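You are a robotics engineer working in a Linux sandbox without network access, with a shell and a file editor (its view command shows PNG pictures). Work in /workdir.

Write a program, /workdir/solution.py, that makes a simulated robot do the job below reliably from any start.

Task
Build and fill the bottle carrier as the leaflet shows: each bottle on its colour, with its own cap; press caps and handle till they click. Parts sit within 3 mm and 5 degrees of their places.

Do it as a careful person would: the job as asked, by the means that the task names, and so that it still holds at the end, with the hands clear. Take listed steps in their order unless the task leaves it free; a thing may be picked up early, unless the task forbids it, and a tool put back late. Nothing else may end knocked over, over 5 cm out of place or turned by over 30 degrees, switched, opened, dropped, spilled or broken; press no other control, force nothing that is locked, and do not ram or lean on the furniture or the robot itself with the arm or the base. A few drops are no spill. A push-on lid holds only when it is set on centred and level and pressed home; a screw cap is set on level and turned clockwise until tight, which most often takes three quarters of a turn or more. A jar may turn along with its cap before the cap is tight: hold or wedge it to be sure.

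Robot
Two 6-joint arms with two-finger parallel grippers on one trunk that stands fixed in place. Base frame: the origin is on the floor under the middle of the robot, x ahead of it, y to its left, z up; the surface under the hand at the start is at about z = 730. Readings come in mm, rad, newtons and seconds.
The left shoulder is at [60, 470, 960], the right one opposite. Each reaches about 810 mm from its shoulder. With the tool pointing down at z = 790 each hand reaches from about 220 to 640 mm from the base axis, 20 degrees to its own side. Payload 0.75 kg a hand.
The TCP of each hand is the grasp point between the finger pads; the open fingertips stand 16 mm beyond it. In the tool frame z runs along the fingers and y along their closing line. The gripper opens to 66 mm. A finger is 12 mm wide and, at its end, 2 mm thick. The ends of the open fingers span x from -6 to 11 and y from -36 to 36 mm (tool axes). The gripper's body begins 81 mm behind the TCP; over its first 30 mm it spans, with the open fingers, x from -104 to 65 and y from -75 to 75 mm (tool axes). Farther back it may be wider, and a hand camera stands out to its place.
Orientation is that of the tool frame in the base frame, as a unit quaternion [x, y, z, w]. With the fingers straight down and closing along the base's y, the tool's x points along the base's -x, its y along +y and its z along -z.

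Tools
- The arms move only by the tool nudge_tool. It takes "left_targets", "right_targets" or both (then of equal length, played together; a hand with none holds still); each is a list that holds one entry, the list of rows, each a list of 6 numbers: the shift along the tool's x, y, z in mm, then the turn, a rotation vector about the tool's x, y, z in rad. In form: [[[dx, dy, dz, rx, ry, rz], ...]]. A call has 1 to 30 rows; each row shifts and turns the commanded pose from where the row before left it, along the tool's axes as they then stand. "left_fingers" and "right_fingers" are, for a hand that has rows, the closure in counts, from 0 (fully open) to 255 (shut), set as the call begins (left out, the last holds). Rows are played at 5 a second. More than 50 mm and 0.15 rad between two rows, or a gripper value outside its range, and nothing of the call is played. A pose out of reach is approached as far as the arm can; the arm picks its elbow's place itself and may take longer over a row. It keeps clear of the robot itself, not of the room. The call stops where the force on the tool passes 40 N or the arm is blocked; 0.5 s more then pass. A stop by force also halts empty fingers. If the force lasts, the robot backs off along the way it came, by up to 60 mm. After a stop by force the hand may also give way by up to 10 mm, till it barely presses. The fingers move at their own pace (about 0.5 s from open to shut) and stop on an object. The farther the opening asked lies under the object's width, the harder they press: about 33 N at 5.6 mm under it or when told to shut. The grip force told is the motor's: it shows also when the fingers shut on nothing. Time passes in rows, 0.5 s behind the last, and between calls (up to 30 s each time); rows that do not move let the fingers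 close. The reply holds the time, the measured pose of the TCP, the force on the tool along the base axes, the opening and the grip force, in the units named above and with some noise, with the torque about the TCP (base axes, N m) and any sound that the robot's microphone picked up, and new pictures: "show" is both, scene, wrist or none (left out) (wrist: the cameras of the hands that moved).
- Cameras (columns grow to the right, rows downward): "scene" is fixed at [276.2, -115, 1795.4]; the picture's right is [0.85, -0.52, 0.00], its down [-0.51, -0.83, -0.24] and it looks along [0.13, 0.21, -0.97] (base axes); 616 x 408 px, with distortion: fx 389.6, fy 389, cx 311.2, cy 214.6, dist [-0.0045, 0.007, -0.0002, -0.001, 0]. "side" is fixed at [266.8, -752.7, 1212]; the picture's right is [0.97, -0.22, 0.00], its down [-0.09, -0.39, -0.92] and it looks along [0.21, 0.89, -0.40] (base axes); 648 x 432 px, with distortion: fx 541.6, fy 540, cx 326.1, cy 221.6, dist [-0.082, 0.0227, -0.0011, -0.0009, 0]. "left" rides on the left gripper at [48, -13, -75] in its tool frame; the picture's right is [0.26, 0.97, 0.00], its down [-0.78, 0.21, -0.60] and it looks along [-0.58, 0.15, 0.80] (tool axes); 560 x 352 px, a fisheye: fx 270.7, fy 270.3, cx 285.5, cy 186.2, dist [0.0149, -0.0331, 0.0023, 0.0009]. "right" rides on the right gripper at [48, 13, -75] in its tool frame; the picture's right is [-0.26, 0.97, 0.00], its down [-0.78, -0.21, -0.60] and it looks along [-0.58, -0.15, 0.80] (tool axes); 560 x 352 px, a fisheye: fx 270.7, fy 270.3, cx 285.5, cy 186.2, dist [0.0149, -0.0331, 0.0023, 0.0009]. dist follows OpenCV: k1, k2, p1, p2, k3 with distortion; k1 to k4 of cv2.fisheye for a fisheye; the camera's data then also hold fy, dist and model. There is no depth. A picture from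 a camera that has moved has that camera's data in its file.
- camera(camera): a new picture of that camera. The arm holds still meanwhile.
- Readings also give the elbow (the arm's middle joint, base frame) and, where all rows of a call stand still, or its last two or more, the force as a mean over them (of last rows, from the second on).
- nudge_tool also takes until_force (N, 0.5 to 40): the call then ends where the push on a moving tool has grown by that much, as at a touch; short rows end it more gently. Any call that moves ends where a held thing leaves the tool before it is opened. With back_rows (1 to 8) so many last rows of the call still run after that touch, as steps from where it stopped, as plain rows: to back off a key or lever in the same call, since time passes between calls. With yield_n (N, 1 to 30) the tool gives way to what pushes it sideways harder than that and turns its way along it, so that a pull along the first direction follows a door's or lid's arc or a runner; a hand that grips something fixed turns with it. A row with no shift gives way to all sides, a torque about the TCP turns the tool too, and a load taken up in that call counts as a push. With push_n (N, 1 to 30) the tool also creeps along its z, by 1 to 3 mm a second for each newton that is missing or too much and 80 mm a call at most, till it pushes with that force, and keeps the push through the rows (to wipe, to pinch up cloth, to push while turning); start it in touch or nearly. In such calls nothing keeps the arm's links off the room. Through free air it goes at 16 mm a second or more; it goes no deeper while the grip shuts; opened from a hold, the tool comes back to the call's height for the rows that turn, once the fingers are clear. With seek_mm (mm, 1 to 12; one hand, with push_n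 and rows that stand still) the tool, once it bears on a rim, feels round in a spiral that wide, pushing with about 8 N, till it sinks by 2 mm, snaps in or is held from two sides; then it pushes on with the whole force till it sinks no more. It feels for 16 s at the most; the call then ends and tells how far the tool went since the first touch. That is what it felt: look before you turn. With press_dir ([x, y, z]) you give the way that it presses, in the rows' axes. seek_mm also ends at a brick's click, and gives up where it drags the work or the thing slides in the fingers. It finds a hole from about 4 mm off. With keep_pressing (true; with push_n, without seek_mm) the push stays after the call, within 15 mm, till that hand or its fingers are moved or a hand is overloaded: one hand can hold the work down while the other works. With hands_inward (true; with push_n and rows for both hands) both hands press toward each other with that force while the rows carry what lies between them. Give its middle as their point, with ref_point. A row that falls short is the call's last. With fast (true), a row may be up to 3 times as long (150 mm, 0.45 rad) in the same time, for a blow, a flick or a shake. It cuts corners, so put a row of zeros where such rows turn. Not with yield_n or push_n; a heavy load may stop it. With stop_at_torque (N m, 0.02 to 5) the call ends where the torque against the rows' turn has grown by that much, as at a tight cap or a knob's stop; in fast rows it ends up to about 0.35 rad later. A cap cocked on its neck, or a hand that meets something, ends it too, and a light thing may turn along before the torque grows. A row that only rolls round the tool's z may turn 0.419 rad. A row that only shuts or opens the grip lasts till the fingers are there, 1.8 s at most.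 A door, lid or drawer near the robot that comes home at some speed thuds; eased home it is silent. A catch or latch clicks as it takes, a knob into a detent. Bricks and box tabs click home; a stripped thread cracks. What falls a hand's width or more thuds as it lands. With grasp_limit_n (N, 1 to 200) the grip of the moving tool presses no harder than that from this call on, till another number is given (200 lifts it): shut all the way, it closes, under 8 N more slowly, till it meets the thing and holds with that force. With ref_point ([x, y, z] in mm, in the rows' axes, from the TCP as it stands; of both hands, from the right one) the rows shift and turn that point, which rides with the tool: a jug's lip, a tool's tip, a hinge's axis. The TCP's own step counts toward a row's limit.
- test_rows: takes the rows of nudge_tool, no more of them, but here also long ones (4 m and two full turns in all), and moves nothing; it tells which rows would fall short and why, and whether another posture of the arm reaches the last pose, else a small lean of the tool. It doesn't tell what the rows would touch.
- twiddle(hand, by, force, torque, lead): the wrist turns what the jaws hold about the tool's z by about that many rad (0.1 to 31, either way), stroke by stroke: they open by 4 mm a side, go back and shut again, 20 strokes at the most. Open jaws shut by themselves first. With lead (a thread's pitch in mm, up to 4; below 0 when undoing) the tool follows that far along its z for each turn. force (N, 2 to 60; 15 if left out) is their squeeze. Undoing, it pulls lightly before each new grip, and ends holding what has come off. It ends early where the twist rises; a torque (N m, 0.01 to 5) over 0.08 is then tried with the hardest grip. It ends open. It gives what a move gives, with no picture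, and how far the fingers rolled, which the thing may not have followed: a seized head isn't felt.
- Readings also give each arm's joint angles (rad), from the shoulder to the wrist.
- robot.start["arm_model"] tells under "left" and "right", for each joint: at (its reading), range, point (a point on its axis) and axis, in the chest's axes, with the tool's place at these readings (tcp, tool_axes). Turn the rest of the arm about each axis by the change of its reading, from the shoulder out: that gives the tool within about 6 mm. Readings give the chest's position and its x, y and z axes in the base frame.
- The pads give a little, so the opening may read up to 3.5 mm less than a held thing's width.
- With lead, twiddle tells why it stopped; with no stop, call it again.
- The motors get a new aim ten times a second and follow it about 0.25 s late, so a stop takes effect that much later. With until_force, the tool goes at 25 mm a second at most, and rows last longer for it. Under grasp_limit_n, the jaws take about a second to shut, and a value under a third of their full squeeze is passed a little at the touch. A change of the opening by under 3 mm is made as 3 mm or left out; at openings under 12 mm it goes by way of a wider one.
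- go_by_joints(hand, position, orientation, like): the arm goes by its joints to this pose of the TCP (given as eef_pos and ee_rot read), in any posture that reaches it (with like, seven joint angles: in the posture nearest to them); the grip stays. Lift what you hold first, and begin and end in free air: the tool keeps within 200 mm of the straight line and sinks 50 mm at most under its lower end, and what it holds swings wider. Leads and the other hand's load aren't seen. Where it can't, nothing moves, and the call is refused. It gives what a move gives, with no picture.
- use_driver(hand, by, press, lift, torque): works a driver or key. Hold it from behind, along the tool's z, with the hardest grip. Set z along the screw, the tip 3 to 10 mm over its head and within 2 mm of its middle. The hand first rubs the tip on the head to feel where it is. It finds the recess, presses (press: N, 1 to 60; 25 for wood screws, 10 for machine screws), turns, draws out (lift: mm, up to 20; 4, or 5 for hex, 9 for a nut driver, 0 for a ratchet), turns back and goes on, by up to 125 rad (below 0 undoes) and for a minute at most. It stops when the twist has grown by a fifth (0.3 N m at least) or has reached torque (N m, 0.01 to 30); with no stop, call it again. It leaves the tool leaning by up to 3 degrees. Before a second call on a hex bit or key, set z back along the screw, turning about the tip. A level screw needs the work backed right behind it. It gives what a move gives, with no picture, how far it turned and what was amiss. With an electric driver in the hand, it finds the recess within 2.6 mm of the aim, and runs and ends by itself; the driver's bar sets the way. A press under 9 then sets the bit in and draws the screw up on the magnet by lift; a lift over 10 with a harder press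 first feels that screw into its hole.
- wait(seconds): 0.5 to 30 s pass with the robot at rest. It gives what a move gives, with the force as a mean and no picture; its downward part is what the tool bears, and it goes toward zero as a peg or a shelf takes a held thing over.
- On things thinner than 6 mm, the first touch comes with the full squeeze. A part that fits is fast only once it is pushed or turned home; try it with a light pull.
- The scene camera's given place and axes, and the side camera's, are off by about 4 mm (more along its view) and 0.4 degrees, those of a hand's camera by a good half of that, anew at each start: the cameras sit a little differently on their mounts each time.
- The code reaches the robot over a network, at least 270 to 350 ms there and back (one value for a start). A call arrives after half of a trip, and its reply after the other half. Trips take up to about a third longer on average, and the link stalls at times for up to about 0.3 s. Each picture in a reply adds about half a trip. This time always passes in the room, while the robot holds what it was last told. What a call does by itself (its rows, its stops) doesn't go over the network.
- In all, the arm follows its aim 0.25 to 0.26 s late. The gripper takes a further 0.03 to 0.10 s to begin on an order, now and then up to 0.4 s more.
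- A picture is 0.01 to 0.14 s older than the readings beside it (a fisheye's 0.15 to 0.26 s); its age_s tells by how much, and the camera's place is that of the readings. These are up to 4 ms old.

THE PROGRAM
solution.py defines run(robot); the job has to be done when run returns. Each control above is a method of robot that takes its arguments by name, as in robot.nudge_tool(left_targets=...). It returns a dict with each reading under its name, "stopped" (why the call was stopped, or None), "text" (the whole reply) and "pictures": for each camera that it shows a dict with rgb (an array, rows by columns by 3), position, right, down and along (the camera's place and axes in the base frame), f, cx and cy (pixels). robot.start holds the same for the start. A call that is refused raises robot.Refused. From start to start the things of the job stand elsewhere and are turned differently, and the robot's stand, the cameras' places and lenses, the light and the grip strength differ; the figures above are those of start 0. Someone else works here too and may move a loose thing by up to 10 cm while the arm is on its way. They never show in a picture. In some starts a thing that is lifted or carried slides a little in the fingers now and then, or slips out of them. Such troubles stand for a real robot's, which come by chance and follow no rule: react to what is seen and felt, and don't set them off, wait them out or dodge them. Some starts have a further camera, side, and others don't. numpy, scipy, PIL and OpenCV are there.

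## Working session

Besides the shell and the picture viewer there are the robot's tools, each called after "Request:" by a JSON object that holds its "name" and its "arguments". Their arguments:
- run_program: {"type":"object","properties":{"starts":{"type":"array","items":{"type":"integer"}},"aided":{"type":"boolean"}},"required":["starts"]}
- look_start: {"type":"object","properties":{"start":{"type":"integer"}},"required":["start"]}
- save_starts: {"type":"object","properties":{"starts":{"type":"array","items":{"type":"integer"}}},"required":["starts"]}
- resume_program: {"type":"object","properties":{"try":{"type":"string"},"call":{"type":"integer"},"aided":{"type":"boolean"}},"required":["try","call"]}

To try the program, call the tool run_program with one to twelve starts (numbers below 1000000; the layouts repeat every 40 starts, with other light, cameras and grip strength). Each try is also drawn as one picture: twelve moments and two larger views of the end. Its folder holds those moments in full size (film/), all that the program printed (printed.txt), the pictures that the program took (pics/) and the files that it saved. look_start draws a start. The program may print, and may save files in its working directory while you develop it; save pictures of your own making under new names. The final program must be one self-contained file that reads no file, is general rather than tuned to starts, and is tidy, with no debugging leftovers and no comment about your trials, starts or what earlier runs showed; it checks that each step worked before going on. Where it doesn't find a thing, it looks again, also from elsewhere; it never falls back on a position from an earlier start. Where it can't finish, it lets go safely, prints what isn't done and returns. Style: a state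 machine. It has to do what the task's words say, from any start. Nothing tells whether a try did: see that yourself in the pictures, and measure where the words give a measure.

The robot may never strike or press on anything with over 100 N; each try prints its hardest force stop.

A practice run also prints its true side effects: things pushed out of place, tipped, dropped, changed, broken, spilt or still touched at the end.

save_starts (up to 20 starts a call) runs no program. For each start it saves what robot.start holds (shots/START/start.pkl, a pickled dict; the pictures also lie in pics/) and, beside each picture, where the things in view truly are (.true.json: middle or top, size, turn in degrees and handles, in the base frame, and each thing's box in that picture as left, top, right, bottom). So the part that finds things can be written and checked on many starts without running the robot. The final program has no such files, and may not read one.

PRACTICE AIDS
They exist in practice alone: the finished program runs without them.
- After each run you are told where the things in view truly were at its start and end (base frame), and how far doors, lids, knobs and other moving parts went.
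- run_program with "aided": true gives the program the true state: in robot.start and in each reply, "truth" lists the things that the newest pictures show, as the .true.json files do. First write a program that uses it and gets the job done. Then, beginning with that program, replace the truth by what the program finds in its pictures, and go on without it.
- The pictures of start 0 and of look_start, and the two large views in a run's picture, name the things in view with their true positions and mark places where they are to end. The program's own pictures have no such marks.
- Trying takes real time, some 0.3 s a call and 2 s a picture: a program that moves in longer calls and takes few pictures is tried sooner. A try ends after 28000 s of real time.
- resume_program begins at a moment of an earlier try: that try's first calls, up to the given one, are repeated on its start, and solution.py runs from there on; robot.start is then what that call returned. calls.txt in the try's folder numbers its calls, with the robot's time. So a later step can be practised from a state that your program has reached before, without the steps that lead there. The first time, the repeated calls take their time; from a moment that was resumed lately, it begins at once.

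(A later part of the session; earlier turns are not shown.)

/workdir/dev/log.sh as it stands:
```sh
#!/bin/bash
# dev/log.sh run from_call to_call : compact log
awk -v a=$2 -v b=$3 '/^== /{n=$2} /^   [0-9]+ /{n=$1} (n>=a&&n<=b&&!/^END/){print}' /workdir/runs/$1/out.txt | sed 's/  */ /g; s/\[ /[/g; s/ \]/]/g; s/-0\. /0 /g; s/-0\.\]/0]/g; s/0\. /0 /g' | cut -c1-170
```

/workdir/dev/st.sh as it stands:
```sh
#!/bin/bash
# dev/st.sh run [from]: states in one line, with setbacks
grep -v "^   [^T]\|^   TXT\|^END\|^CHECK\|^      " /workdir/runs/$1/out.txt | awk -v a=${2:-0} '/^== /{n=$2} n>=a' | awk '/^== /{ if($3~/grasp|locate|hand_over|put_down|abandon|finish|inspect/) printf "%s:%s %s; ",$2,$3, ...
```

```bash
cd /workdir; cat src/d_arm.py
```

```text
# ---------------------------------------------------------------------------------------------------- arms

UPPER_ARM, FOREARM, HAND = np.array([59.5, 0, 300.0]), 300.0, 199.8


class Linkage(Body):
    """The joints of one arm, in the frame of its shoulder. The belief holds the offsets of their readings."""

    DOUBT = np.radians([1, 0.5, 0.5, 3, 2.5, 3.5])

    def __init__(self, belief, shoulder):
        mounting = Body(belief, "shoulder", local=shift(*shoulder), doubt=spread(4, 2, 0.2))
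        super().__init__(belief, "linkage", None, mounting, np.zeros(6), self.DOUBT)
        self.angles, self.latest = np.zeros(6), (None, None)

    def chain(self, angles):
        """The frames of the six joints and the tool."""
        offsets = (0, 0, 0), (0, 0, 0), UPPER_ARM, (0, 0, FOREARM), (0, 0, 0), (0, 0, 0)
        frames = [np.eye(4)]
        for offset, axis, angle in zip(offsets, "zyyzyz", np.degrees(angles)):
            frames.append(frames[-1] @ shift(*offset) @ turn(axis, angle))
        return np.array(frames[1:] + [frames[-1] @ shift(z=HAND)])

    def solve(self, pose):
        """The joint angles for a pose of the tool. The elbow is stretched out where the pose is too far."""
        wrist = apply(pose, (0, 0, -HAND))
        upper, crook = norm(UPPER_ARM), np.arctan2(UPPER_ARM[0], UPPER_ARM[2])
        cosine = (wrist @ wrist - upper ** 2 - FOREARM ** 2) / (2 * upper * FOREARM)
        bend, waist = np.arccos(min(cosine, 1)), np.arctan2(wrist[1], wrist[0])
        lift = (np.arctan2(norm(wrist[:2]), wrist[2]) - crook
                - np.arctan2(FOREARM * np.sin(bend), upper + FOREARM * np.cos(bend)))
        rest = turn("y", -np.degrees(lift + bend + crook)) @ turn("z", -np.degrees(waist)) @ pose
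        return np.array([waist, lift, bend + crook, np.arctan2(rest[1, 2], rest[0, 2]),
                         np.arccos(np.clip(rest[2, 2], -1, 1)), np.arctan2(rest[2, 1], -rest[2, 0])])

    def frames(self):
        """The true frames of the joints and the tool, in the base frame."""
        angles = tuple(self.angles + self.local)
        if angles != self.latest[0]:
            self.latest = angles, self.chain(angles)
        return self.parent.pose() @ self.latest[1]

    def axes(self):
        """The small motion in the base frame for a turn of each joint."""
        return np.array([adjoint(frame)[:, k] for frame, k in zip(self.frames(), (5, 4, 4, 5, 4, 5))]).T

    def pose(self):
        return self.frames()[-1]

    def motions(self):
        out = self.parent.motions()
        out[:, self.span] = self.axes()
        return out

    def corrected(self, step):
        return self.local + step

    def doubt_more(self):
        self.belief.cov[self.span, self.span] += np.diag(np.square(0.06 * self.DOUBT))


class Forearm(Body):
    def __init__(self, belief, linkage):
        shape = Shape()
        shape.box((-36, -36, -FOREARM - 30), (36, 36, 25))
        super().__init__(belief, "forearm", shape, linkage, np.eye(4))

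    def pose(self):
        return self.parent.frames()[3]


def camera_pose(picture):
    pose = shift(*picture["position"])
    pose[:3, :3] = Rotation.from_matrix(np.c_[picture["right"], picture["down"], picture["along"]]).as_matrix()
    return pose


class Setback(Exception):
    """A step did not go as planned."""


class Arm:
    """One arm with its hand and camera. All its poses are true ones, as far as the belief knows."""

    PLAY = spread(0.4, 0.4, 0.1, 0.1)
    STIFFNESS = np.array([170e3, 320e3, 300e3, 35e3, 115e3, 35e3])
    JITTER = np.radians([0.06, 0.15, 0.28, 0.15, 0.15, 0.2])
    LEARNING = np.array([0.4, 0.4, 0.2, 0.2, 0.2, 0.2])
    OPEN = 66.0

    def __init__(self, robot, belief, name, hear):
        self.robot, self.belief, self.name, self.hear = robot, belief, name, hear
        self.side = 1 if name == "left" else -1
        self.shoulder = np.array([60.0, 470.0 * self.side, 960.0])
        self.linkage = Linkage(belief, self.shoulder)
        self.hand = Body(belief, name + " hand", None, self.linkage, np.eye(4), self.PLAY)
        self.forearm = Forearm(belief, self.linkage)
        self.limbs = self.hand, self.forearm
        self.mount = inv(shift(*self.shoulder) @ self.reading(robot.start)) @ camera_pose(robot.start["pictures"][name])
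        self.camera = Body(belief, name, None, self.hand, self.mount, spread(1.4, 2.8, 0.3, 0.3))
        self.eye = View(robot.start["pictures"][name], self.camera)
        self.lags = np.radians([[0.13, 0.37, 0.85, 0.2, 0.2, 0.17], [-0.13, 0.03, 0.0, -0.17, -0.2, -0.17]])
        self.rising = np.ones(6, int)
        self.command = self.reading(robot.start)
        self.opening = self.fellow = self.aim = self.force = None
        self.trim, self.bias = np.zeros(6), np.zeros(3)
        self.passed = self.linkage.angles = self.linkage.solve(self.command)
        self.read(robot.start)

    def reading(self, reply):
        pose = shift(*(reply[self.name + "_eef_pos"] - self.shoulder))
        pose[:3, :3] = Rotation.from_quat(reply[self.name + "_ee_rot"]).as_matrix()
        return pose

    def follow(self, reading):
        """Takes in a new reading of the tool. What the offsets leave unexplained changes as the arm moves."""
        before = self.linkage.pose()
        self.linkage.angles = self.linkage.solve(reading)
        distance, angle = gap(before, self.linkage.pose())
        kept = np.exp(-distance / 150 - angle / 25)
        self.hand.local = screw(kept * unscrew(self.hand.local))
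        self.belief.cov[self.hand.span] *= kept
        self.belief.cov[:, self.hand.span] *= kept
        self.hand.loosen(self.PLAY * np.sqrt(1 - kept ** 2))

    def read(self, reply):
        self.follow(self.reading(reply))
        self.width = reply[self.name + "_grip_width"]
        self.hand.shape = gripper_shape(round(self.width * 2) / 2)

    def call(self, control, **arguments):
        """Uses a control of the robot. The resting arm creeps, so both take in the reply."""
        reply = getattr(self.robot, control)(**arguments)
        self.read(reply)
        self.fellow.read(reply)
        self.force = reply[self.name + "_force"][2]
        self.hear(reply["text"])
        return reply

    def pose(self):
        return self.hand.pose()

    def laden(self):
        return len(self.hand.load()) > 1

    def grips(self, width):
        """Whether the shut fingers have something of this width between them."""
        return max(width / 2, width - 5) < self.width < width + 1.3

    def cramped(self):
        return self.room([self.pose()])[0] < 25

    def pads(self):
        """The tool's axes at the place where the fingers pinch."""
        return self.pose() @ shift(2.5, 0, 14)

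    def view(self):
        picture = self.robot.camera(camera=self.name)["pictures"][self.name]
        self.follow(shift(*-self.shoulder) @ camera_pose(picture) @ inv(self.mount))
        return View(picture, self.camera)

    def joints(self, pose):
        """The readings at which the hand is truly at the pose."""
        return self.linkage.solve(inv(self.linkage.parent.pose()) @ pose @ inv(self.hand.local)) - self.linkage.local

    @contextmanager
    def imagine(self, pose):
        """Lets the belief have the hand at the pose for a while."""
        angles, self.linkage.angles = self.linkage.angles, self.joints(pose)
        try:
            yield
        finally:
            self.linkage.angles = angles

    def room(self, poses, width=None, skip=(), closing=0.0):
        """The clearance of the forearm, the hand and what it carries at each of the poses."""
        movers = [(self.hand.shape if width is None else gripper_shape(width, closing), np.eye(4))]
        movers += [(body.shape, inv(self.pose()) @ body.pose()) for body in self.belief.solids(skip)
                   if body.rides(self.hand)]
        skip = [*skip, *self.limbs, *(body for body in self.belief.bodies if body.rides(self.hand))]
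        forearms = [self.linkage.parent.pose() @ self.linkage.chain(self.joints(pose) + self.linkage.local)[3]
                    for pose in poses]
        return np.minimum(self.belief.clearance(movers, poses, skip),
                          self.belief.clearance([(self.forearm.shape, np.eye(4))], forearms, skip))

    def facing(self, target, yaw, elevation, distance):
        """The pose in which the camera looks at the target, past the tips of the fingers."""
        tool = pointing((0, 0, 0), yaw, 71 - elevation)
        sight = apply(turn("z", yaw) @ turn("y", elevation), (distance, 0, 0))
        return shift(*(target - sight - apply(tool, self.camera.local[:3, 3]))) @ tool

    def strain(self, pose):
        """How awkward the pose is for the arm: about 0 to 1, and infinite where it is out of reach."""
        waist, lift, elbow, twist, wrist, roll = np.degrees(self.joints(pose))
        if not (abs(waist) <= 80 and lift < 68 and 34 < elbow < 160 and abs(twist) < 120 and 18 < wrist < 120
                and abs(roll) < 165):
            return np.inf
        return (max(0, 68 - elbow) / 32) ** 2 + (twist / 120) ** 2 + (roll / 180) ** 2 + (max(0, 40 - wrist) / 30) ** 2

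    def raised(self, pose, height):
        """The pose lifted to a height, and drawn in as far as the arm needs for that."""
        pose = shift(z=max(0, height - pose[2, 3])) @ pose
        while norm(reach := apply(pose, (0, 0, -HAND)) - self.shoulder) > 590 and norm(reach[:2]) > 100:
            pose = shift(*(-5 * unit(reach[:2]))) @ pose
        return pose

    def tool(self, angles):
        """Where the hand truly is at these readings."""
        return self.linkage.parent.pose() @ self.linkage.chain(angles + self.linkage.local)[-1] @ self.hand.local

    def sweep(self, a, b):
        """Poses from a to b with all joints turning evenly."""
        first, last = self.joints(a), self.joints(b)
        count = int(max(abs(last - first) @ [650, 550, 400, 150, 220, 0] / 42, np.degrees(abs(last - first).max()) / 7,
                        gap(a, b)[1] / 7)) + 1
        return [self.tool(angles) for angles in np.linspace(first, last, count + 1)[1:]]

    def path(self, poses, step=35.0):
        """Poses to pass in even steps, with a gentle start and end."""
        way = [poses[0]] + [pose for a, b in pairwise(poses) for pose in between(a, b, step)]
        for _ in range(2):
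            for index in (-1, 1):
                a, b = (way[-1], way[-2]) if index < 0 else way[:2]
                if max(gap(a, b) / np.array([8, 2])) > 1:
                    way.insert(index, a @ screw(0.35 * unscrew(inv(a) @ b)))
        return way[1:]

    def lag(self, angles):
        """How far each joint comes to rest from its aim, after falling and after rising. The shoulder's lag grows
        with the weight that it bears."""
        elbow = apply(turn("y", np.degrees(angles[1])), UPPER_ARM)[0]
        moment = 0.02 * elbow + 0.0114 * FOREARM * np.sin(angles[1] + angles[2])
        return self.lags + moment * np.radians([[0, 0.22, 0, 0, 0, 0], [0, 0.03, 0, 0, 0, 0]])

    def anchor(self):
        """Sets the commanded pose afresh, to where it keeps the arm as it stands."""
        angles = self.linkage.angles - self.lag(self.linkage.angles).mean(0)
        self.command = self.linkage.chain(angles)[-1]
        like = np.insert(angles * [-self.side, 1, 1, -self.side, 1, -self.side], 2, 0)
        orientation = Rotation.from_matrix(self.command[:3, :3]).as_quat()
        position = self.command[:3, 3] + self.shoulder
        try:
            self.call("go_by_joints", hand=self.name, position=position.tolist(), orientation=orientation.tolist(),
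                      like=like.tolist())
        except self.robot.Refused:
            self.command = self.linkage.chain(self.linkage.angles)[-1]

    def play(self, rows, **options):
        for first in range(0, len(rows), 30):
            reply = self.call("nudge_tool", **{self.name + "_targets": [rows[first:first + 30]]}, **options)
            if reply["stopped"]:
                self.anchor()
                raise Setback(f"the {self.name} arm was stopped: {reply['stopped']}")
            if "out of reach" in reply["text"]:
                self.anchor()
                if np.any(rows):
                    raise Setback(f"the {self.name} arm fell short")

    def drive(self, *poses, step=8.0, push=0.0):
        """Goes on from the last aim through the poses. Each joint is led by the lag that friction gives it in the
        way that it turns, and by what it yields to the force with which the fingertips are to push down."""
        force = np.array([0, 0, -push])
        wrench = np.r_[force, np.cross(apply(self.pose(), (0, 0, 17)), force)]
        lead = self.linkage.axes().T @ wrench / self.STIFFNESS
        rows = []
        for pose in self.path([self.aim, *poses], step):
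            angles = self.joints(pose) + self.trim
            turning = abs(angles - self.passed) > self.JITTER
            self.rising = np.where(turning, angles > self.passed, self.rising)
            self.passed = np.where(turning, angles, self.passed)
            command = self.linkage.chain(angles - self.lag(angles)[self.rising, range(6)] + lead)[-1]
            distance, angle = gap(self.command, command)
            for left in range(int(max(distance / 48, angle / 8.3)) + 1, 0, -1):
                row = unscrew(inv(self.command) @ command) / left
                rows.append(row.tolist())
                self.command = self.command @ screw(row)
        self.aim = poses[-1]
        self.play(rows)

    def move(self, *poses, step=35.0, free=True):
        """Goes from where the hand is through the poses. In free air the lags are learnt."""
        self.aim, self.passed, self.trim = self.pose(), self.linkage.angles, np.zeros(6)
        turned = abs(self.joints(poses[-1]) - self.linkage.angles) > 0.015
        self.drive(*poses, step=step)
        if free:
            if max(gap(self.pose(), self.aim) / np.array([20, 4])) > 1:
                self.anchor()
                raise Setback(f"the {self.name} arm did not get where it was sent")
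            surprise = self.linkage.angles - self.joints(self.aim)
            self.lags[self.rising, range(6)] += turned * np.clip(surprise, -0.008, 0.008) * self.LEARNING

    def miss(self, point=(0, 0, 17)):
        return apply(self.pose(), point) - apply(self.aim, point)

    def trim_by(self, motion):
        self.trim = self.trim + self.joints(motion @ self.aim) - self.joints(self.aim)

    def steer(self, point):
        """Trims the next moves so that a point of the hand gets over its place. A slight turn about the wrist does
        that with the least backlash."""
        wrist = apply(self.aim, (0, 0, -HAND))
        lever, step = apply(self.aim, point) - wrist, -0.9 * self.miss(point)
        step[2] = -step[:2] @ lever[:2] / lever[2]
        self.trim_by(shift(*wrist) @ screw([0, 0, 0, *np.cross(lever, step) / (lever @ lever)]) @ shift(*-wrist))

    def refine(self, tolerance, point=(0, 0, 17)):
        """Corrects till a point of the hand is that nearly over or under its place."""
        for attempt in range(6):
            *aside, above = self.miss(point)
            high = above > 2
            if norm(aside) < tolerance + 0.1 * attempt and not high:
                return
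            self.steer(point)
            if high:
                self.trim_by(shift(z=-0.7 * above))
            self.drive(self.aim)
        if norm(np.maximum(self.miss(point), [-np.inf, -np.inf, 0])) > 5:
            raise Setback(f"something is in the way of the {self.name} hand")

    def settle(self, pose, tolerance, point=(0, 0, 17)):
        self.move(pose)
        self.refine(tolerance, point)

    def meet(self, pose):
        """Goes to a pose in the air, and corrects in all directions."""
        self.move(pose)
        for _ in range(4):
            if norm(self.miss()) > 1.5:
                self.trim_by(shift(*-0.7 * self.miss()))
                self.drive(self.aim)

    def unload(self):
        """Takes back the push, without lifting the hand."""
        self.aim = shift(z=self.miss()[2]) @ self.aim
        self.passed = self.joints(self.aim) + self.trim
        self.drive(self.aim)

    def route(self, goal):
        """Poses that take the hand to the goal over whatever is in between, or none if there is no such way."""
        def crossing(a, b):
            way = self.sweep(a, b)
            poses = np.array([*between(a, way[0], 12), *way, *between([a, *way][-2], b, 12)])
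            near = norm(poses[:, None, :3, 3] - [start[:3, 3], goal[:3, 3]], axis=2)
            return way if (self.room(poses) >= np.minimum(18, (ends - 2 + 0.3 * near).min(1))).all() else []

        start = self.pose()
        ends = self.room([start, goal])
        if ends[1] < 0:
            return []
        if way := crossing(start, goal):
            return way
        low, high = sorted([start[2, 3], goal[2, 3]])
        for back, height in product((0, 60), np.r_[high:high + 260:20, high - 30:low:-30]):
            out = start @ shift(z=-back)
            up, over = self.raised(out, height), self.raised(goal, height)
            if ((way := crossing(up, over)) and self.room(between(over, goal, 20)).min() > min(ends[1] - 3, 10)
                    and self.room(between(start, out, 20) + between(out, up, 20)).min() > min(ends[0], 0) - 3):
                return [out, up, *way, goal] if back else [up, *way, goal]
        return []

    def go(self, goal):
        """Takes the hand to the goal if the way is free."""
        if way := self.route(goal):
            self.move(*way, step=45)
        return bool(way)

    def travel(self, goal):
        """Takes the hand to the goal, and the other arm out of the way if need be."""
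        if not (self.go(goal) or self.fellow.park() and self.go(goal)):
            raise Setback(f"the {self.name} arm has no free way")

    def claim(self, poses):
        """Sends the other arm away if it is near to where this one is going to be."""
        for pose in poses:
            with self.imagine(pose):
                crowded = self.fellow.cramped()
            if crowded:
                self.fellow.park()
                return

    def back_off(self, height):
        self.move(self.raised(self.pose(), self.pose()[2, 3] + height))

    def retreat(self, distance):
        self.move(self.pose() @ shift(z=-distance), step=20)

    def park(self):
        home = pointing((300, 330 * self.side, 1000), -30 * self.side)
        return gap(self.pose(), home)[0] > 20 and self.go(home)

    def watch(self, target, yaw, elevation, distance):
        """Points the camera at the target, from as near to this side as the arm has room."""
        for extra, swing in product((0, 40, 80), (0, -15, 15, -30, 30, -50, 50)):
            pose = self.facing(target, yaw + swing, elevation, distance + extra)
            if self.strain(pose) < 2 and self.room([pose], self.OPEN)[0] > 30 and self.go(pose):
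                if not self.laden():
                    self.fingers(self.OPEN)
                return True
        return False

    def peer(self, target, swing, elevation, distance):
        """Points the camera at the target, so far round from the arm's own side, with the other arm away."""
        self.fellow.park()
        return self.watch(target, heading(target - self.shoulder) + swing, elevation, distance)

    def fingers(self, width):
        if width == self.opening:
            return
        self.opening = width
        closure = int(np.clip((self.OPEN - width) / 0.259, 0, 255))
        self.play([[0.0] * 6] * 2, **{self.name + "_fingers": closure, "grasp_limit_n": 200})
```

```bash
cd /workdir; cat src/e_parts.py src/h_plan.py
```

```text
# ---------------------------------------------------------------------------------------------------- parts

def ranked(holds, cost=0.0):
    """Holds in the order of preference, each with its cost."""
    return [(cost + 0.1 * rank, hold) for rank, hold in enumerate(holds)]


class Part(Body):
    """A thing to be put in. Its seat is a pose on its home, and its looks and its way in are relative to the seat.

    Holds are the poses of a hand in which the part can be put in. Rests are the ways it may lie after a fall, each
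    with its headings, and picks are the holds, each with its width, in which it is then picked up for the other hand.
    """

    turns = (0,)
    clicks = False
    pushes, rest, capture = (0, 4, 8), 1.0, np.inf
    lift, entry = 40.0, 80.0
    stir, shake = spread(2, 0.3, 0.6, 1), spread(1.5, 1.5, 2, 1)
    slide = np.array([1.5, 0.5, 1.5, *np.radians([1.5, 3, 1])])

    def __init__(self, belief, name, shape, home, seat):
        super().__init__(belief, name, shape)
        self.home, self.seat, self.width = home, seat, self.girth
        self.arm = self.hold = self.goal = self.lay = None
        self.done = self.given_up = self.clicked = self.passing = self.fallen = False
        self.attempts = self.mishaps = self.presses = self.strays = 0

    def ajar(self):
        return min(Arm.OPEN, self.width + 12)

    def opening(self):
        return self.ajar() if self.parent is self.home else min(Arm.OPEN, self.width + self.play)

    def held(self):
        return self.arm is not None and self.parent is self.arm.hand

    def taken(self):
        """Has the belief leave the part in the fingers that have just shut on it."""
        self.attach(self.arm.hand)
        self.loosen(self.shake / 2, self.arm.pads())

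    def place(self):
        return self.home.pose() @ self.goal

    def tool_at(self, pose):
        """The pose of the hand that has the part at this pose relative to its seat."""
        return self.place() @ pose @ inv(self.local)

    def error(self):
        """The part's pose relative to its seat, in the nearest of the turns that look alike."""
        error = inv(self.home.pose() @ self.seat) @ self.pose()
        return error @ turn("z", min(self.turns, key=lambda angle: abs(wrap(heading(error[:3, 0]) + angle))))

    def height(self):
        return self.error()[2, 3]

    def seated(self):
        error = self.error()
        *aside, above = apply(error, (0, 0, 0.6 * self.top)) - [0, 0, 0.6 * self.top]
        return norm(aside) < 2.8 and abs(above) < 2 and gap(error, np.eye(4))[1] < 5

    def entered(self):
        """Whether the part is so far in that a push would bring it home."""
        error = self.error()
        return norm(error[:2, 3]) < 4.5 and error[2, 3] < self.rim - 1.5 and gap(error, np.eye(4))[1] < 8

    def let_go(self):
        """Has the belief leave the part where it comes to rest when the fingers open."""
        self.attach(self.home)
        self.loosen(self.shake)


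class Board(Part):
    """A divider or the plate. One lower corner goes in first and draws the carrier into line for the other.
    Its spans are where the fingers take it from edge to edge when it lies flat."""

    turns = (0, 180)
    play, pressing_width = 23.0, 0.0
    rim, drop = WALL_TOP - FLOOR, 16.0
    rests = [(turn("y", pitch) @ turn("x", lean), range(0, 360, 10))
             for pitch, lean in ((0, 90), (0, 60), (0, 120), (0, 28), (0, 152), (0, 0), (30, 90), (-30, 90))]

    def __init__(self, belief, name, shape, home, seat):
        self.half, self.girth, self.top = shape.skin.max(0) * [1, 2, 1]
        super().__init__(belief, name, shape, home, seat)
        self.picks = [(shift(x, 0, z) @ turn("x", 90) @ fingertips((0, 0, 0), yaw + flip, tilt, 2.2 - abs(tilt) / 12),
                       width) for x, z, yaw, width in self.spans for flip in (0, 180) for tilt in (0, 15, -15, 30, -30)]
        self.picks += [(fingertips((side * (self.half - 14), 0, 14), yaw, tilt), self.girth)
                       for side, yaw, tilt in product((-1, 1), (0, 180), (-150, -120, -90, 90, 120, 150, 180))]

    def leaning(self, offset, height, drop):
        """The board with its leading corner at this height, shifted that way and so much below the other."""
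        lean = turn("y", np.degrees(np.arcsin(drop / 2 / self.half)))
        return shift(self.half + offset, 0, height) @ lean @ shift(-self.half)

    def looks(self):
        return [self.leaning(-2.5, self.top + 12, self.drop), self.leaning(-2.5, self.rim + 9, self.drop)]

    def way_in(self):
        drop, caught = self.drop, self.rim - self.drop / 2
        steps = ((-2.5, self.rim + 4, drop), (-2.5, caught, drop), (1.5, caught, drop), (1.5, caught - 1, drop / 2),
                 (1.4, caught - 4, 0), (1, caught - 11, 0), (0.6, caught / 3, 0), (0.6, 0.5, 0))
        return [self.leaning(*step) for step in steps]

    def let_go(self):
        if self.entered() and self.height() < 4:
            self.reset(self.home, self.goal, spread(0.8, 1, 1, 0.5))
        else:
            super().let_go()


class LongDivider(Board):
    """In the tray the handle stands close by it, so it is taken near one end, with the hand leaning away."""

    holds = ranked(fingertips((x, 0, 38), 180, tilt) for x, tilt in ((62, 48), (66, 52), (68, 58), (10, 0), (10, 15)))
    spans = [(x, 30, 0, 60) for x in (0, -12, 12)]

    def __init__(self, belief, carrier):
        super().__init__(belief, "long divider", board_shape(186, 5, 60, GROOVES, (53, 31)), carrier, shift(z=FLOOR))


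class ShortDivider(Board):
    holds = ranked(fingertips((22, 0, 38), yaw, tilt) for tilt in (0, 10, 20, 30) for yaw in (180, 0))
    spans = [(x, 30, 0, 60) for x in (-24, 24)]

    def __init__(self, belief, carrier, groove):
        super().__init__(belief, "short divider", board_shape(126, 5, 60, (0,), (5, 29)), carrier,
                         shift(groove, 0, FLOOR) @ turn("z", 90))


class Plate(Board):
    """The plate finds its slot by sliding down the wall."""

    rim, drop = 25.0, 10.0
    holds = ranked(fingertips((0, 0, 44), yaw, tilt) for tilt in (0, 10, 20, 30) for yaw in (180, 0))
    spans = [(0, 17, 90, 50)]

    def __init__(self, belief, carrier):
        super().__init__(belief, "name plate", plate_shape(), carrier, shift(0, -74.5, 12))

    @property
    def turns(self):
        return (0, 180) if self.fallen else (0,)

    def looks(self):
        return [shift(y=-3.5) @ pose for pose in super().looks()]

    def way_in(self):
        return [shift(y=1.5) @ pose for pose in super().way_in()]


class Round(Part):
    turns = tuple(range(0, 360, 15))
    stir = spread(2)

    def loosen(self, doubt, axes=None):
        """A turn about the part's own axis makes no difference."""
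        super().loosen(doubt, axes)
        spin = self.span.stop - 1
        self.belief.cov[spin] = self.belief.cov[:, spin] = 0

    def error(self):
        error = inv(self.home.pose() @ self.seat) @ self.pose()
        return error @ turn("z", -heading(error[:3, 0]))


class Bottle(Round):
    girth, play = 50.0, 12.0
    lift, entry = 110.0, 80.0
    pushes, rim = (0, 3), 3.0
    shake = spread(1)
    holds = ranked(fingertips((0, 0, height), 0, tilt) for height in (59, 67) for tilt in (0, 8, 14, 18, 22, 26, 30))
    rests = [(np.eye(4), (0,)), *((turn("y", lean), range(0, 360, 15)) for lean in (90, 60, 30))]
    picks = [(fingertips((0, 0, height), 0, side * tilt, 8), 50.0)
             for height, tilt, side in product((32, 18), (90, 75, 105, 60, 120, 135), (1, -1))]

    def __init__(self, belief, colour, carrier):
        super().__init__(belief, colour + " bottle", bottle_shape(colour), carrier, shift(*DOTS[colour], FLOOR))

    def pieces(self):
        return self.load()

    def seated(self):
        """A bottle without its cap has to be nearer to its place, since capping shifts it."""
        slack = (1.4 if len(self.load()) == 1 else 2.2) + 0.2 * self.attempts
        return self.standing() and norm(self.error()[:2, 3]) < min(slack, 3)

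    def standing(self):
        error = self.error()
        return norm(error[:2, 3]) < 9 and abs(error[2, 3]) < 3 and slant(error) < 4

    def entered(self):
        return False

    def let_go(self):
        self.attach(self.home)
        if abs(self.height()) < 5:
            self.reset(self.home, upright(self.local, FLOOR), self.shake)
        else:
            self.loosen(spread(2, 2, 3))

    def looks(self):
        return [shift(z=75), shift(z=25)]

    def way_in(self):
        return [shift(z=z) for z in (7, 3, 0)]


class Cap(Round):
    girth, play, pressing_width = 2 * CAP_RADIUS, 17.4, 16.0
    clicks = True
    top, entry, rim, rest, capture = CAP_TOP, 45.0, 9.0, 5.5, 2.0
    shake = spread(1.2, 1.2, 0.6)
    slide = np.array([1.5, 0.5, 1.5, *np.radians([0.4, 0.7, 0.4])])
    holds = (ranked(fingertips((0, 0, 3.5 + tilt / 10), 0, tilt) for tilt in (0, 6, 12, 18, 24, 30))
             + ranked((fingertips((0, 0, 9 + tilt / 10), 0, tilt) for tilt in (0, 6, 12, 18)), 3.4))
    rests = [(np.eye(4), (0,)), (turn("y", 30), range(0, 360, 45)), (turn("y", 90), range(0, 180, 20))]
    picks = [(fingertips((0, 0, CAP_TOP / 2), 0, tilt, 4), 2 * CAP_RADIUS)
             for tilt in (165, -165, 150, -150, 180, 135, -135, 120, -120, 105, -105, 90, -90, 75, -75)]

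    def __init__(self, belief, colour, bottle):
        super().__init__(belief, colour + " cap", cap_shape(colour), bottle, shift(z=96.5))

    def let_go(self):
        if norm(self.error()[:2, 3]) < 8 and self.height() < 7.5:
            bottle = self.home
            bottle.reset(bottle.home, bottle.local @ shift(*self.error()[:2, 3] / 2), bottle.shake)
            self.reset(bottle, shift(z=1) @ self.seat, spread(0.25, 1, 0.8))
        else:
            super().let_go()

    def mistaken(self, view):
        """Whether the picture shows the cap the other way up than believed, which is then put right. Both ends have
        the same outline, but the top is evenly lit and the hollow is not."""
        sight = unit(apply(inv(self.pose()), view.camera.pose()[:3, 3]) - [0, 0, CAP_TOP / 2])
        end = CAP_TOP * (sight[2] > 0)
        face = apply(self.pose(), np.vstack([circle((0, 0, end), radius, radius + 3) for radius in (3, 7, 10, 13)]))
        pixels = view.pixels(face[self.belief.visible(view, face, self, solid=False)])
        if abs(sight[2]) < 0.6 or len(pixels) < 25:
            return False
        shades, ramp = sample(view.hsv[..., 2], pixels[None])[0], np.c_[pixels, np.ones(len(pixels))]
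        hollow = (shades - ramp @ np.linalg.lstsq(ramp, shades)[0]).std() > 0.06 * shades.mean()
        if hollow != (sight[2] > 0):
            return False
        self.reset(self.parent, self.local @ shift(z=CAP_TOP) @ turn("x", 180), self.shake)
        return True

    def looks(self):
        return [shift(*(-28 * self.hold[:2, 0]), 45), shift(z=22)]

    def way_in(self):
        return [shift(z=z) for z in (17, 13.5, 10.5, 7.5, 4.5, 2)]


class Handle(Part):
    turns = (0, 180)
    girth, play, pressing_width = 18.8, 31.2, 40.0
    clicks = True
    lift, entry, rim, rest, capture = 45.0, 60.0, 23.5, 2.0, 3.0
    top = HANDLE_HEIGHT + 9
    shake = spread(1.5, 1.5, 1.5, 1)
    holds = ranked(shift(z=HANDLE_HEIGHT) @ turn("x", side * tilt) @ pointing((0, 0, 3), 0)
                   for tilt in (0, 12, 20, 26, 32, 38) for side in (-1, 1))
    rests = [(turn("x", lean), range(0, 360, 8)) for lean in (88, 68, 108, 45, 0)]
    picks = [(shift(x, 0, HANDLE_HEIGHT) @ turn("x", roll) @ fingertips((0, 0, 0), yaw, tilt, 6 - abs(tilt) / 12), 18.8)
             for tilt, roll, x, yaw in product((0, 20, -20), (90, 105, 75, 60), (-38, 38), (0, 180))]
    picks += [(shift(x, 0, z) @ turn("x", 90) @ fingertips((0, 0, 0), yaw, tilt, 3 - abs(tilt) / 12), 7.4)
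              for tilt, z, x, yaw in product((0, 25, -25), (105, 70), (-SOCKET_X, SOCKET_X), (90, -90))]

    def __init__(self, belief, carrier):
        super().__init__(belief, "handle", handle_shape(), carrier, shift(z=24.3))

    def looks(self):
        return [shift(z=56), shift(z=38)]

    def way_in(self):
        return [shift(z=z) for z in (32, 27, 23, 18, 12, 6, 1)]


# ---------------------------------------------------------------------------------------------------- planning

WORK_PLACE = np.array([305.0, 24.0])  # the patch of the table that both arms reach with ease


class Planner(Scene):
    """Chooses ways, holds and posts for the cameras that keep clear of all that is in the scene."""

    def table_map(self, corner, step):
        """For each cell of a map of the table, the distance to the nearest thing other than the carrier."""
        cells = corner + np.stack(np.meshgrid(np.arange(0, 800, step), np.arange(0, 900, step)), -1)
        points = np.c_[cells.reshape(-1, 2), np.full(cells.size // 2, TABLE + 10)]
        skip = self.carrier, *self.left.limbs, *self.right.limbs
        free = (self.belief.distance(points, skip) >= 3).reshape(cells.shape[:2]).astype(np.uint8)
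        return step * (cv2.distanceTransform(free, cv2.DIST_L2, 5) - cv2.distanceTransform(1 - free, cv2.DIST_L2, 5))

    def plan_slide(self):
        """Poses along which the carrier slides, clear of the other things, to where both arms reach it."""
        corner, step = np.array([100.0, -400.0]), 4.0
        room = self.table_map(corner, step)
        outline = np.array([complex(x, y) for x, y, _ in field((-102, 102), (-72, 72), 0, (9, 7))]
                           + [120, -120, -28 - 81j, 28 - 81j])
        pose = self.carrier.pose()
        start = np.array([*pose[:2, 3], heading(pose[:3, 0])])
        blend = np.array([np.interp(np.linspace(0, 3, 37), range(4), knot) for knot in np.eye(4)]).T
        best = np.inf, None
        for goal_yaw in start[2] + wrap(np.array([-90, 90]) - start[2]):
            mean = np.linspace(start, [*WORK_PLACE, goal_yaw], 4)
            width = np.array([(0, 0, 0), (50, 50, 30), (50, 50, 30), (12, 25, 2)], float)
            for _ in range(14):
                draws = mean + width * self.belief.random.standard_normal((400, 4, 3))
                paths = blend @ draws
                feet = paths[..., :1] + 1j * paths[..., 1:2] + np.exp(1j * np.radians(paths[..., 2:])) * outline
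                gaps = sample(room, (np.stack([feet.real, feet.imag], -1).reshape(400, -1, 2) - corner) / step)
                crowding = np.maximum(0, 24 - gaps.reshape(feet.shape).min(2)) ** 2
                cost = (norm(np.diff(draws, axis=1) * [1, 1, 1.5], axis=2).sum(1) + 4 * crowding.mean(1)
                        + crowding.max(1) + 2 * crowding[:, -1] + 10 * np.maximum(0, 216 - feet[:, -1, -1].real) ** 2
                        + (((draws[:, -1] - [*WORK_PLACE, goal_yaw]) / [1.5, 2.5, 0.3]) ** 2).sum(1))
                elite = draws[np.argsort(cost)[:25]]
                mean, width = elite.mean(0), 0.7 * elite.std(0) + 0.4 * width
                if cost.min() < best[0]:
                    best = cost.min(), paths[cost.argmin()]
        return [shift(x, y, TABLE) @ turn("z", yaw) for x, y, yaw in best[1]]

    def plan_pull(self, path):
        """The arm and the hold on a wall that take the carrier farthest along a path, and that part of the path."""
        spots = [(x, y * (WALL_Y + WALL / 2), 0) for x in (-64, 64) for y in (-1, 1)]
        spots += [(x * (WALL_X + WALL / 2), y, 90) for x in (-1, 1) for y in (-36, 36)]
        options = []
        for arm, (x, y, yaw), flip, tilt in product(self.arms, spots, (0, 180), (0, 15, 28, 40, 50)):
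            hold = fingertips((x, y, WALL_TOP - 20), yaw + flip, tilt)
            if np.isfinite(arm.strain(path[0] @ hold) + arm.strain(shift(z=50) @ path[0] @ hold)):
                strains, rolls = [], [arm.joints(path[0] @ hold)[5]]
                for pose in path:
                    rolls.append(arm.joints(pose @ hold)[5])
                    if not np.isfinite(strain := arm.strain(pose @ hold)) or abs(rolls[-1] - rolls[-2]) > 1:
                        break
                    strains.append(strain)
                options.append((len(strains) - tilt / 25 - max(strains), len(strains), arm, hold))
        best = 0, None, None, []
        for merit, count, arm, hold in sorted(options, key=lambda option: -option[0]):
            if merit > best[0]:
                rooms = arm.room([pose @ hold for pose in path[:count]], 40, (self.carrier, *arm.fellow.limbs))
                free = min(np.flatnonzero(rooms < 12), default=count)
                if merit - count + free > best[0]:
                    best = merit - count + free, arm, hold, path[:free]
        if len(best[3]) < 3:
            raise Setback("no wall of the carrier is within reach")
        return best[1:]

    def rate(self, arm, part, base, hold, lift, width, opening):
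        """For the part at a pose and a hand that closes on it in a hold: the merit, the room and the best of the
        turns that look alike."""
        poses = [base @ turn("z", angle) @ hold for angle in part.turns]
        strains = np.array([max(arm.strain(pose), arm.strain(shift(z=lift) @ pose)) for pose in poses])
        rooms = np.full(len(poses), -np.inf)
        within = np.flatnonzero(np.isfinite(strains))
        if len(within):
            skip = *part.load(), *arm.fellow.limbs
            rooms[within] = arm.room([poses[i] for i in within], opening, skip, opening - width)
        merits = np.minimum(rooms, 0.2 * np.minimum(rooms, 8) + 2.4) - 5 * (rooms < 0) - 1.5 * strains
        choice = np.argmax(merits)
        return merits[choice], rooms[choice], turn("z", part.turns[choice])

    def rate_seat(self, arm, part, hold):
        return self.rate(arm, part, part.home.pose() @ part.seat, hold, part.entry, part.girth, part.girth + 12)

    def plan_grasp(self, part):
        """Chooses the arm, the hold and the turn at the seat that leave the hand room and strain the arm least.
        Returns that room."""
        found = -np.inf, -np.inf
        part.width, part.passing = part.girth, False
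        for arm, (cost, hold) in product(self.arms, part.holds):
            here, room, spin = self.rate(arm, part, part.pose(), hold, part.lift, part.girth, part.opening())
            if here - cost > found[0]:
                there, space, respin = self.rate_seat(arm, part, hold)
                if min(here, there) - cost > found[0]:
                    found = min(here, there) - cost, min(room, space)
                    part.arm, part.hold, part.goal = arm, spin @ hold, part.seat @ respin @ inv(spin)
        return found[1]

    def plan_pick(self, part):
        """Chooses the arm and the hold for a part that lies so that it has to change hands. Returns the room."""
        found = -np.inf, -np.inf
        for arm, (hold, width) in product(self.arms, part.picks):
            opening = min(Arm.OPEN, width + part.play)
            merit, room, spin = self.rate(arm, part, part.pose(), hold, part.lift, width, opening)
            merit += slant(part.pose() @ spin @ hold) / 40 - 4 * (width < part.girth)
            if room >= 0 and merit > found[0]:
                found = merit, room
                part.arm, part.hold, part.width, part.passing = arm, spin @ hold, width, True
        return found[1]

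    def plan_takeover(self, part):
        """The holds, each with its goal, in which the other hand has most room to take the part and to put it in."""
        giver, taker = part.arm, part.arm.fellow
        hand = [(gripper_shape(part.girth + part.play, part.play), np.eye(4))]
        others = [body for body in self.belief.solids() if body is not giver.hand]
        options = []
        for cost, hold in part.holds:
            there, space, respin = self.rate_seat(taker, part, hold)
            for spin in (turn("z", angle) for angle in part.turns if space > 0):
                way = [part.pose() @ spin @ hold @ shift(z=-back) for back in (0, 25, 50, 75)]
                if (room := self.belief.clearance(hand, way, others).min()) > 2:
                    options.append((min(room, 10) / 2 + there - cost, spin @ hold, part.seat @ respin @ inv(spin)))
        return sorted(options, key=lambda option: -option[0])[:16]

    def offer(self, part):
        """Holds the part out where the other arm reaches it with ease. Returns that arm's hold and goal."""
        giver, taker = part.arm, part.arm.fellow
        takeovers, options = self.plan_takeover(part), []
        draws = self.belief.random.uniform((360, -90, 930, -20, 0, -180), (520, 90, 1200, 140, 105, 180), (1200, 6))
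        for *point, yaw, tilt, roll in draws:
            pose = pointing(point, -giver.side * yaw, tilt) @ turn("z", roll)
            if (strain := giver.strain(pose)) < 1.5:
                for merit, hold, goal in takeovers:
                    grasp = pose @ part.local @ hold
                    if (other := taker.strain(grasp)) < 1.5:
                        other = max(other, taker.strain(grasp @ shift(z=-75)))
                        options.append((merit - 2 * (strain + other), pose, hold, goal))
        for merit, pose, hold, goal in sorted(options, key=lambda option: -option[0])[:30]:
            with giver.imagine(pose):
                way = [part.pose() @ hold @ shift(z=-back) for back in (0, 75)]
                free = np.isfinite(merit) and taker.room(way, Arm.OPEN, (*part.load(), giver.hand)).min() > 30
            if free and giver.go(pose):
                return hold, goal
        raise Setback(f"the {part.name} cannot change hands")

    def take_post(self, part):
        """Sends the other arm to watch the part's seat from the side, clear of the arm that works there."""
        worker, watcher = part.arm, part.arm.fellow
        stops = [part.tool_at(pose) for pose in (*part.looks(), np.eye(4))]
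        target = apply(part.place() @ part.looks()[-1], part.shape.skin.mean(0))
        posts = [watcher.facing(target, *way) for way in product(range(-180, 180, 20), (22, 36, 50), (190, 250, 310))]
        posts = [watcher.pose()] + [post for post in posts if watcher.strain(post) < 1.5]
        rooms = watcher.room(posts, Arm.OPEN)
        for stop in (shift(z=70) @ stops[0], *stops):
            with worker.imagine(stop):
                rooms = np.minimum(rooms, watcher.room(posts, Arm.OPEN))
        merits = np.full(len(posts), -np.inf)
        with worker.imagine(stops[-2]):
            for i in np.flatnonzero(rooms > 30):
                with watcher.imagine(posts[i]):
                    sights = [target - arm.camera.pose()[:3, 3] for arm in self.arms]
                    merits[i] = (2 * self.belief.exposure(part, watcher.eye) + norm(np.cross(*unit(np.array(sights))))
                                 + self.belief.exposure(part.home, watcher.eye) + 0.4 * (i == 0)
                                 - norm(target - watcher.camera.pose()[:3, 3]) / 250 - watcher.strain(posts[i]) / 4)
        if any(i == 0 or watcher.go(posts[i]) for i in np.argsort(-merits)[:6] if np.isfinite(merits[i])):
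            watcher.fingers(Arm.OPEN)
        elif not watcher.park() and rooms[0] < 10:
            raise Setback(f"the {watcher.name} arm cannot get out of the way")

    def plan_press(self, part):
        """The pose of the hand with its fingertips on the middle of the part's top."""
        def cost(pose):
            return arm.strain(pose) + (180 - slant(pose)) / 10 + gap(pose, arm.pose())[1] / 200

        arm, top = part.arm, apply(part.pose(), (0, 0, part.top))
        yaws = range(-180, 180, 15) if isinstance(part, Round) else heading(part.pose()[:3, 1]) + np.array([0, 180])
        return min((fingertips(top, yaw, tilt) for tilt in (0, 6, 12, 18) for yaw in yaws), key=cost)

    def plan_rest(self, part):
        """The pose of the hand that sets the part on a free spot of the table, lying as it did before."""
        arm, height = part.arm, TABLE - apply(part.lay, part.shape.skin)[:, 2].min()
        spots = grid((260, 600), (-440, 450), 40, [height], range(0, 360, 30)) @ part.lay @ inv(part.local)
        spots = [spot for spot in spots if arm.strain(spot) < 1]
        if not spots:
            raise Setback(f"there is no place to put the {part.name} down")
        rooms = arm.room(shift(z=40) @ spots, None, arm.fellow.limbs)
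        return spots[np.argmax(np.minimum(rooms, 40) - [arm.strain(spot) for spot in spots])]
```

```bash
cd /workdir; for s in 22 23 24 26 27 30; do echo "--- $s"; dev/st.sh 035_start$s; done; cat dev/brief.sh; cat dev/build.sh
```

```text
--- 22
65:grasp lon; <EMULATED DROP long divider [ 528. -203. 913.] 15 38> < TRUTH [('long divider', [566.0, -136.0, 745.0], 90)]> <carry: emulated slip> 82:locate lon; <choose: there is no room to take the long divider> 102:locate lon; <choose: there is no room to take the long divider> 109:locate lon; <choose: there is no room to take the long divider> 116:locate lon; <choose: there is no room to take the long divider> 123:locate lon; <choose: there is no room to take the long divider> 130:locate lon; <choose: there is no room to take the long divider> 
--- 23
61:grasp lon; 93:grasp sho; <EMULATED DROP short divider [ 439. -125. 875.] 13 35> < TRUTH [('short divider', [397.0, -115.0, 746.0], 98), ('short divider', [431.0, -186.0, 766.0], 0)]> <carry: emulated slip> 112:locate sho; 186:abandon sho; 186:finish sho; <Not done: short divider, short divider, name plate, red bottle, orange bottle, yellow bottle, green bottle, blue bottle, purple bo> 
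--- 24
60:grasp lon; <EMULATED DROP long divider [ 574. -258. 880.] 5 33> < TRUTH [('long divider', [553.0, -172.0, 759.0], 45)]> <carry: emulated slip> 76:locate lon; <choose: there is no room to take the long divider> 93:locate lon; <choose: there is no room to take the long divider> 100:locate lon; <choose: there is no room to take the long divider> 107:locate lon; <choose: there is no room to take the long divider> 114:locate lon; <choose: there is no room to take the long divider> 121:locate lon; <choose: there is no room to take the long divider> 
--- 26
60:grasp lon; 92:grasp sho; <EMULATED DROP short divider [ 514. -122. 889.] 5 24> < TRUTH [('short divider', [499.0, -147.0, 767.0], 1), ('short divider', [482.0, -109.0, 766.0], 0)]> <carry: emulated slip> 110:locate sho; 153:grasp sho; <grasp: the short divider is not as it was seen> 158:locate sho; 236:abandon sho; 236:finish sho; <Not done: short divider, short divider, name plate, red bottle, orange bottle, yellow bottle, green bottle, blue bottle, purple bo> 
--- 27
71:grasp lon; <EMULATED DROP long divider [ 453. -155. 914.] 18 36> < TRUTH [('long divider', [454.0, -90.0, 770.0], 6)]> <carry: emulated slip> 91:locate lon; 106:grasp lon; 141:grasp sho; 176:grasp sho; <EMULATED DROP short divider [377. -72. 891.] 15 23> < TRUTH [('short divider', [318.0, 58.0, 767.0], 0), ('short divider', [315.0, -106.0, 793.0], 90)]> <carry: emulated slip> 193:locate sho; 310:abandon sho; 310:finish sho; <Not done: short divider, name plate, red bottle, orange bottle, yellow bottle, green bottle, blue bottle, purple bottle, red cap, > 
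--- 30
61:grasp lon; <EMULATED DROP long divider [ 421. -138. 911.] 22 35> < TRUTH [('long divider', [416.0, -55.0, 760.0], 0)]> <carry: emulated slip> 78:locate lon; 93:grasp lon; 126:grasp sho; <EMULATED DROP short divider [ 474. -210. 892.] 5 24> < TRUTH [('short divider', [509.0, -292.0, 752.0], 98), ('short divider', [420.0, -240.0, 766.0], 0)]> <carry: emulated slip> 143:locate sho; 164:grasp sho; <grasp: something is in the way of the right hand> 177:locate sho; 181:grasp sho; <grasp: the right arm has no free way> 182:locate sho; 188:grasp sho; <grasp: the right arm did not get where it was sent> 194:locate sho; 196:grasp sho; <grasp: the right arm did not get where it was sent> 202:locate sho; 208:grasp sho; <grasp: the right arm did not get where it was sent> 214:locate sho; 216:grasp sho; <grasp: the right arm did not get where it was sent> 
#!/bin/bash
# dev/brief.sh run from to : moves and texts only, plus observations of the current part
/workdir/dev/log.sh $1 $2 $3 | awk '/^== /{k=($5 ~ /^t=/) ? $4 : $4" "$5; print $1,$2,$3,$4,$5; next} /^ obs /{ if (index($0,"obs " k)==0) next; if (prev==$2 $3 $4) next; prev=$2 $3 $4} {print}' | sed 's/ t[0-9]* to//; s/\. / /g; s/\.\]/]/g' | cut -c1-${4:-130}
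#!/bin/bash
# usage: dev/build.sh ["python options line"]
cd /workdir; cat src/*.py > solution.py; python - "$1" <<'PY'
import sys
open('solution.py','a').write(open('dev/wrap.py').read().replace('#OPTIONS',sys.argv[1] if len(sys.argv)>1 else ''))
PY
python -c "import ast;ast.parse(open('/workdir/solution.py').read())"
```

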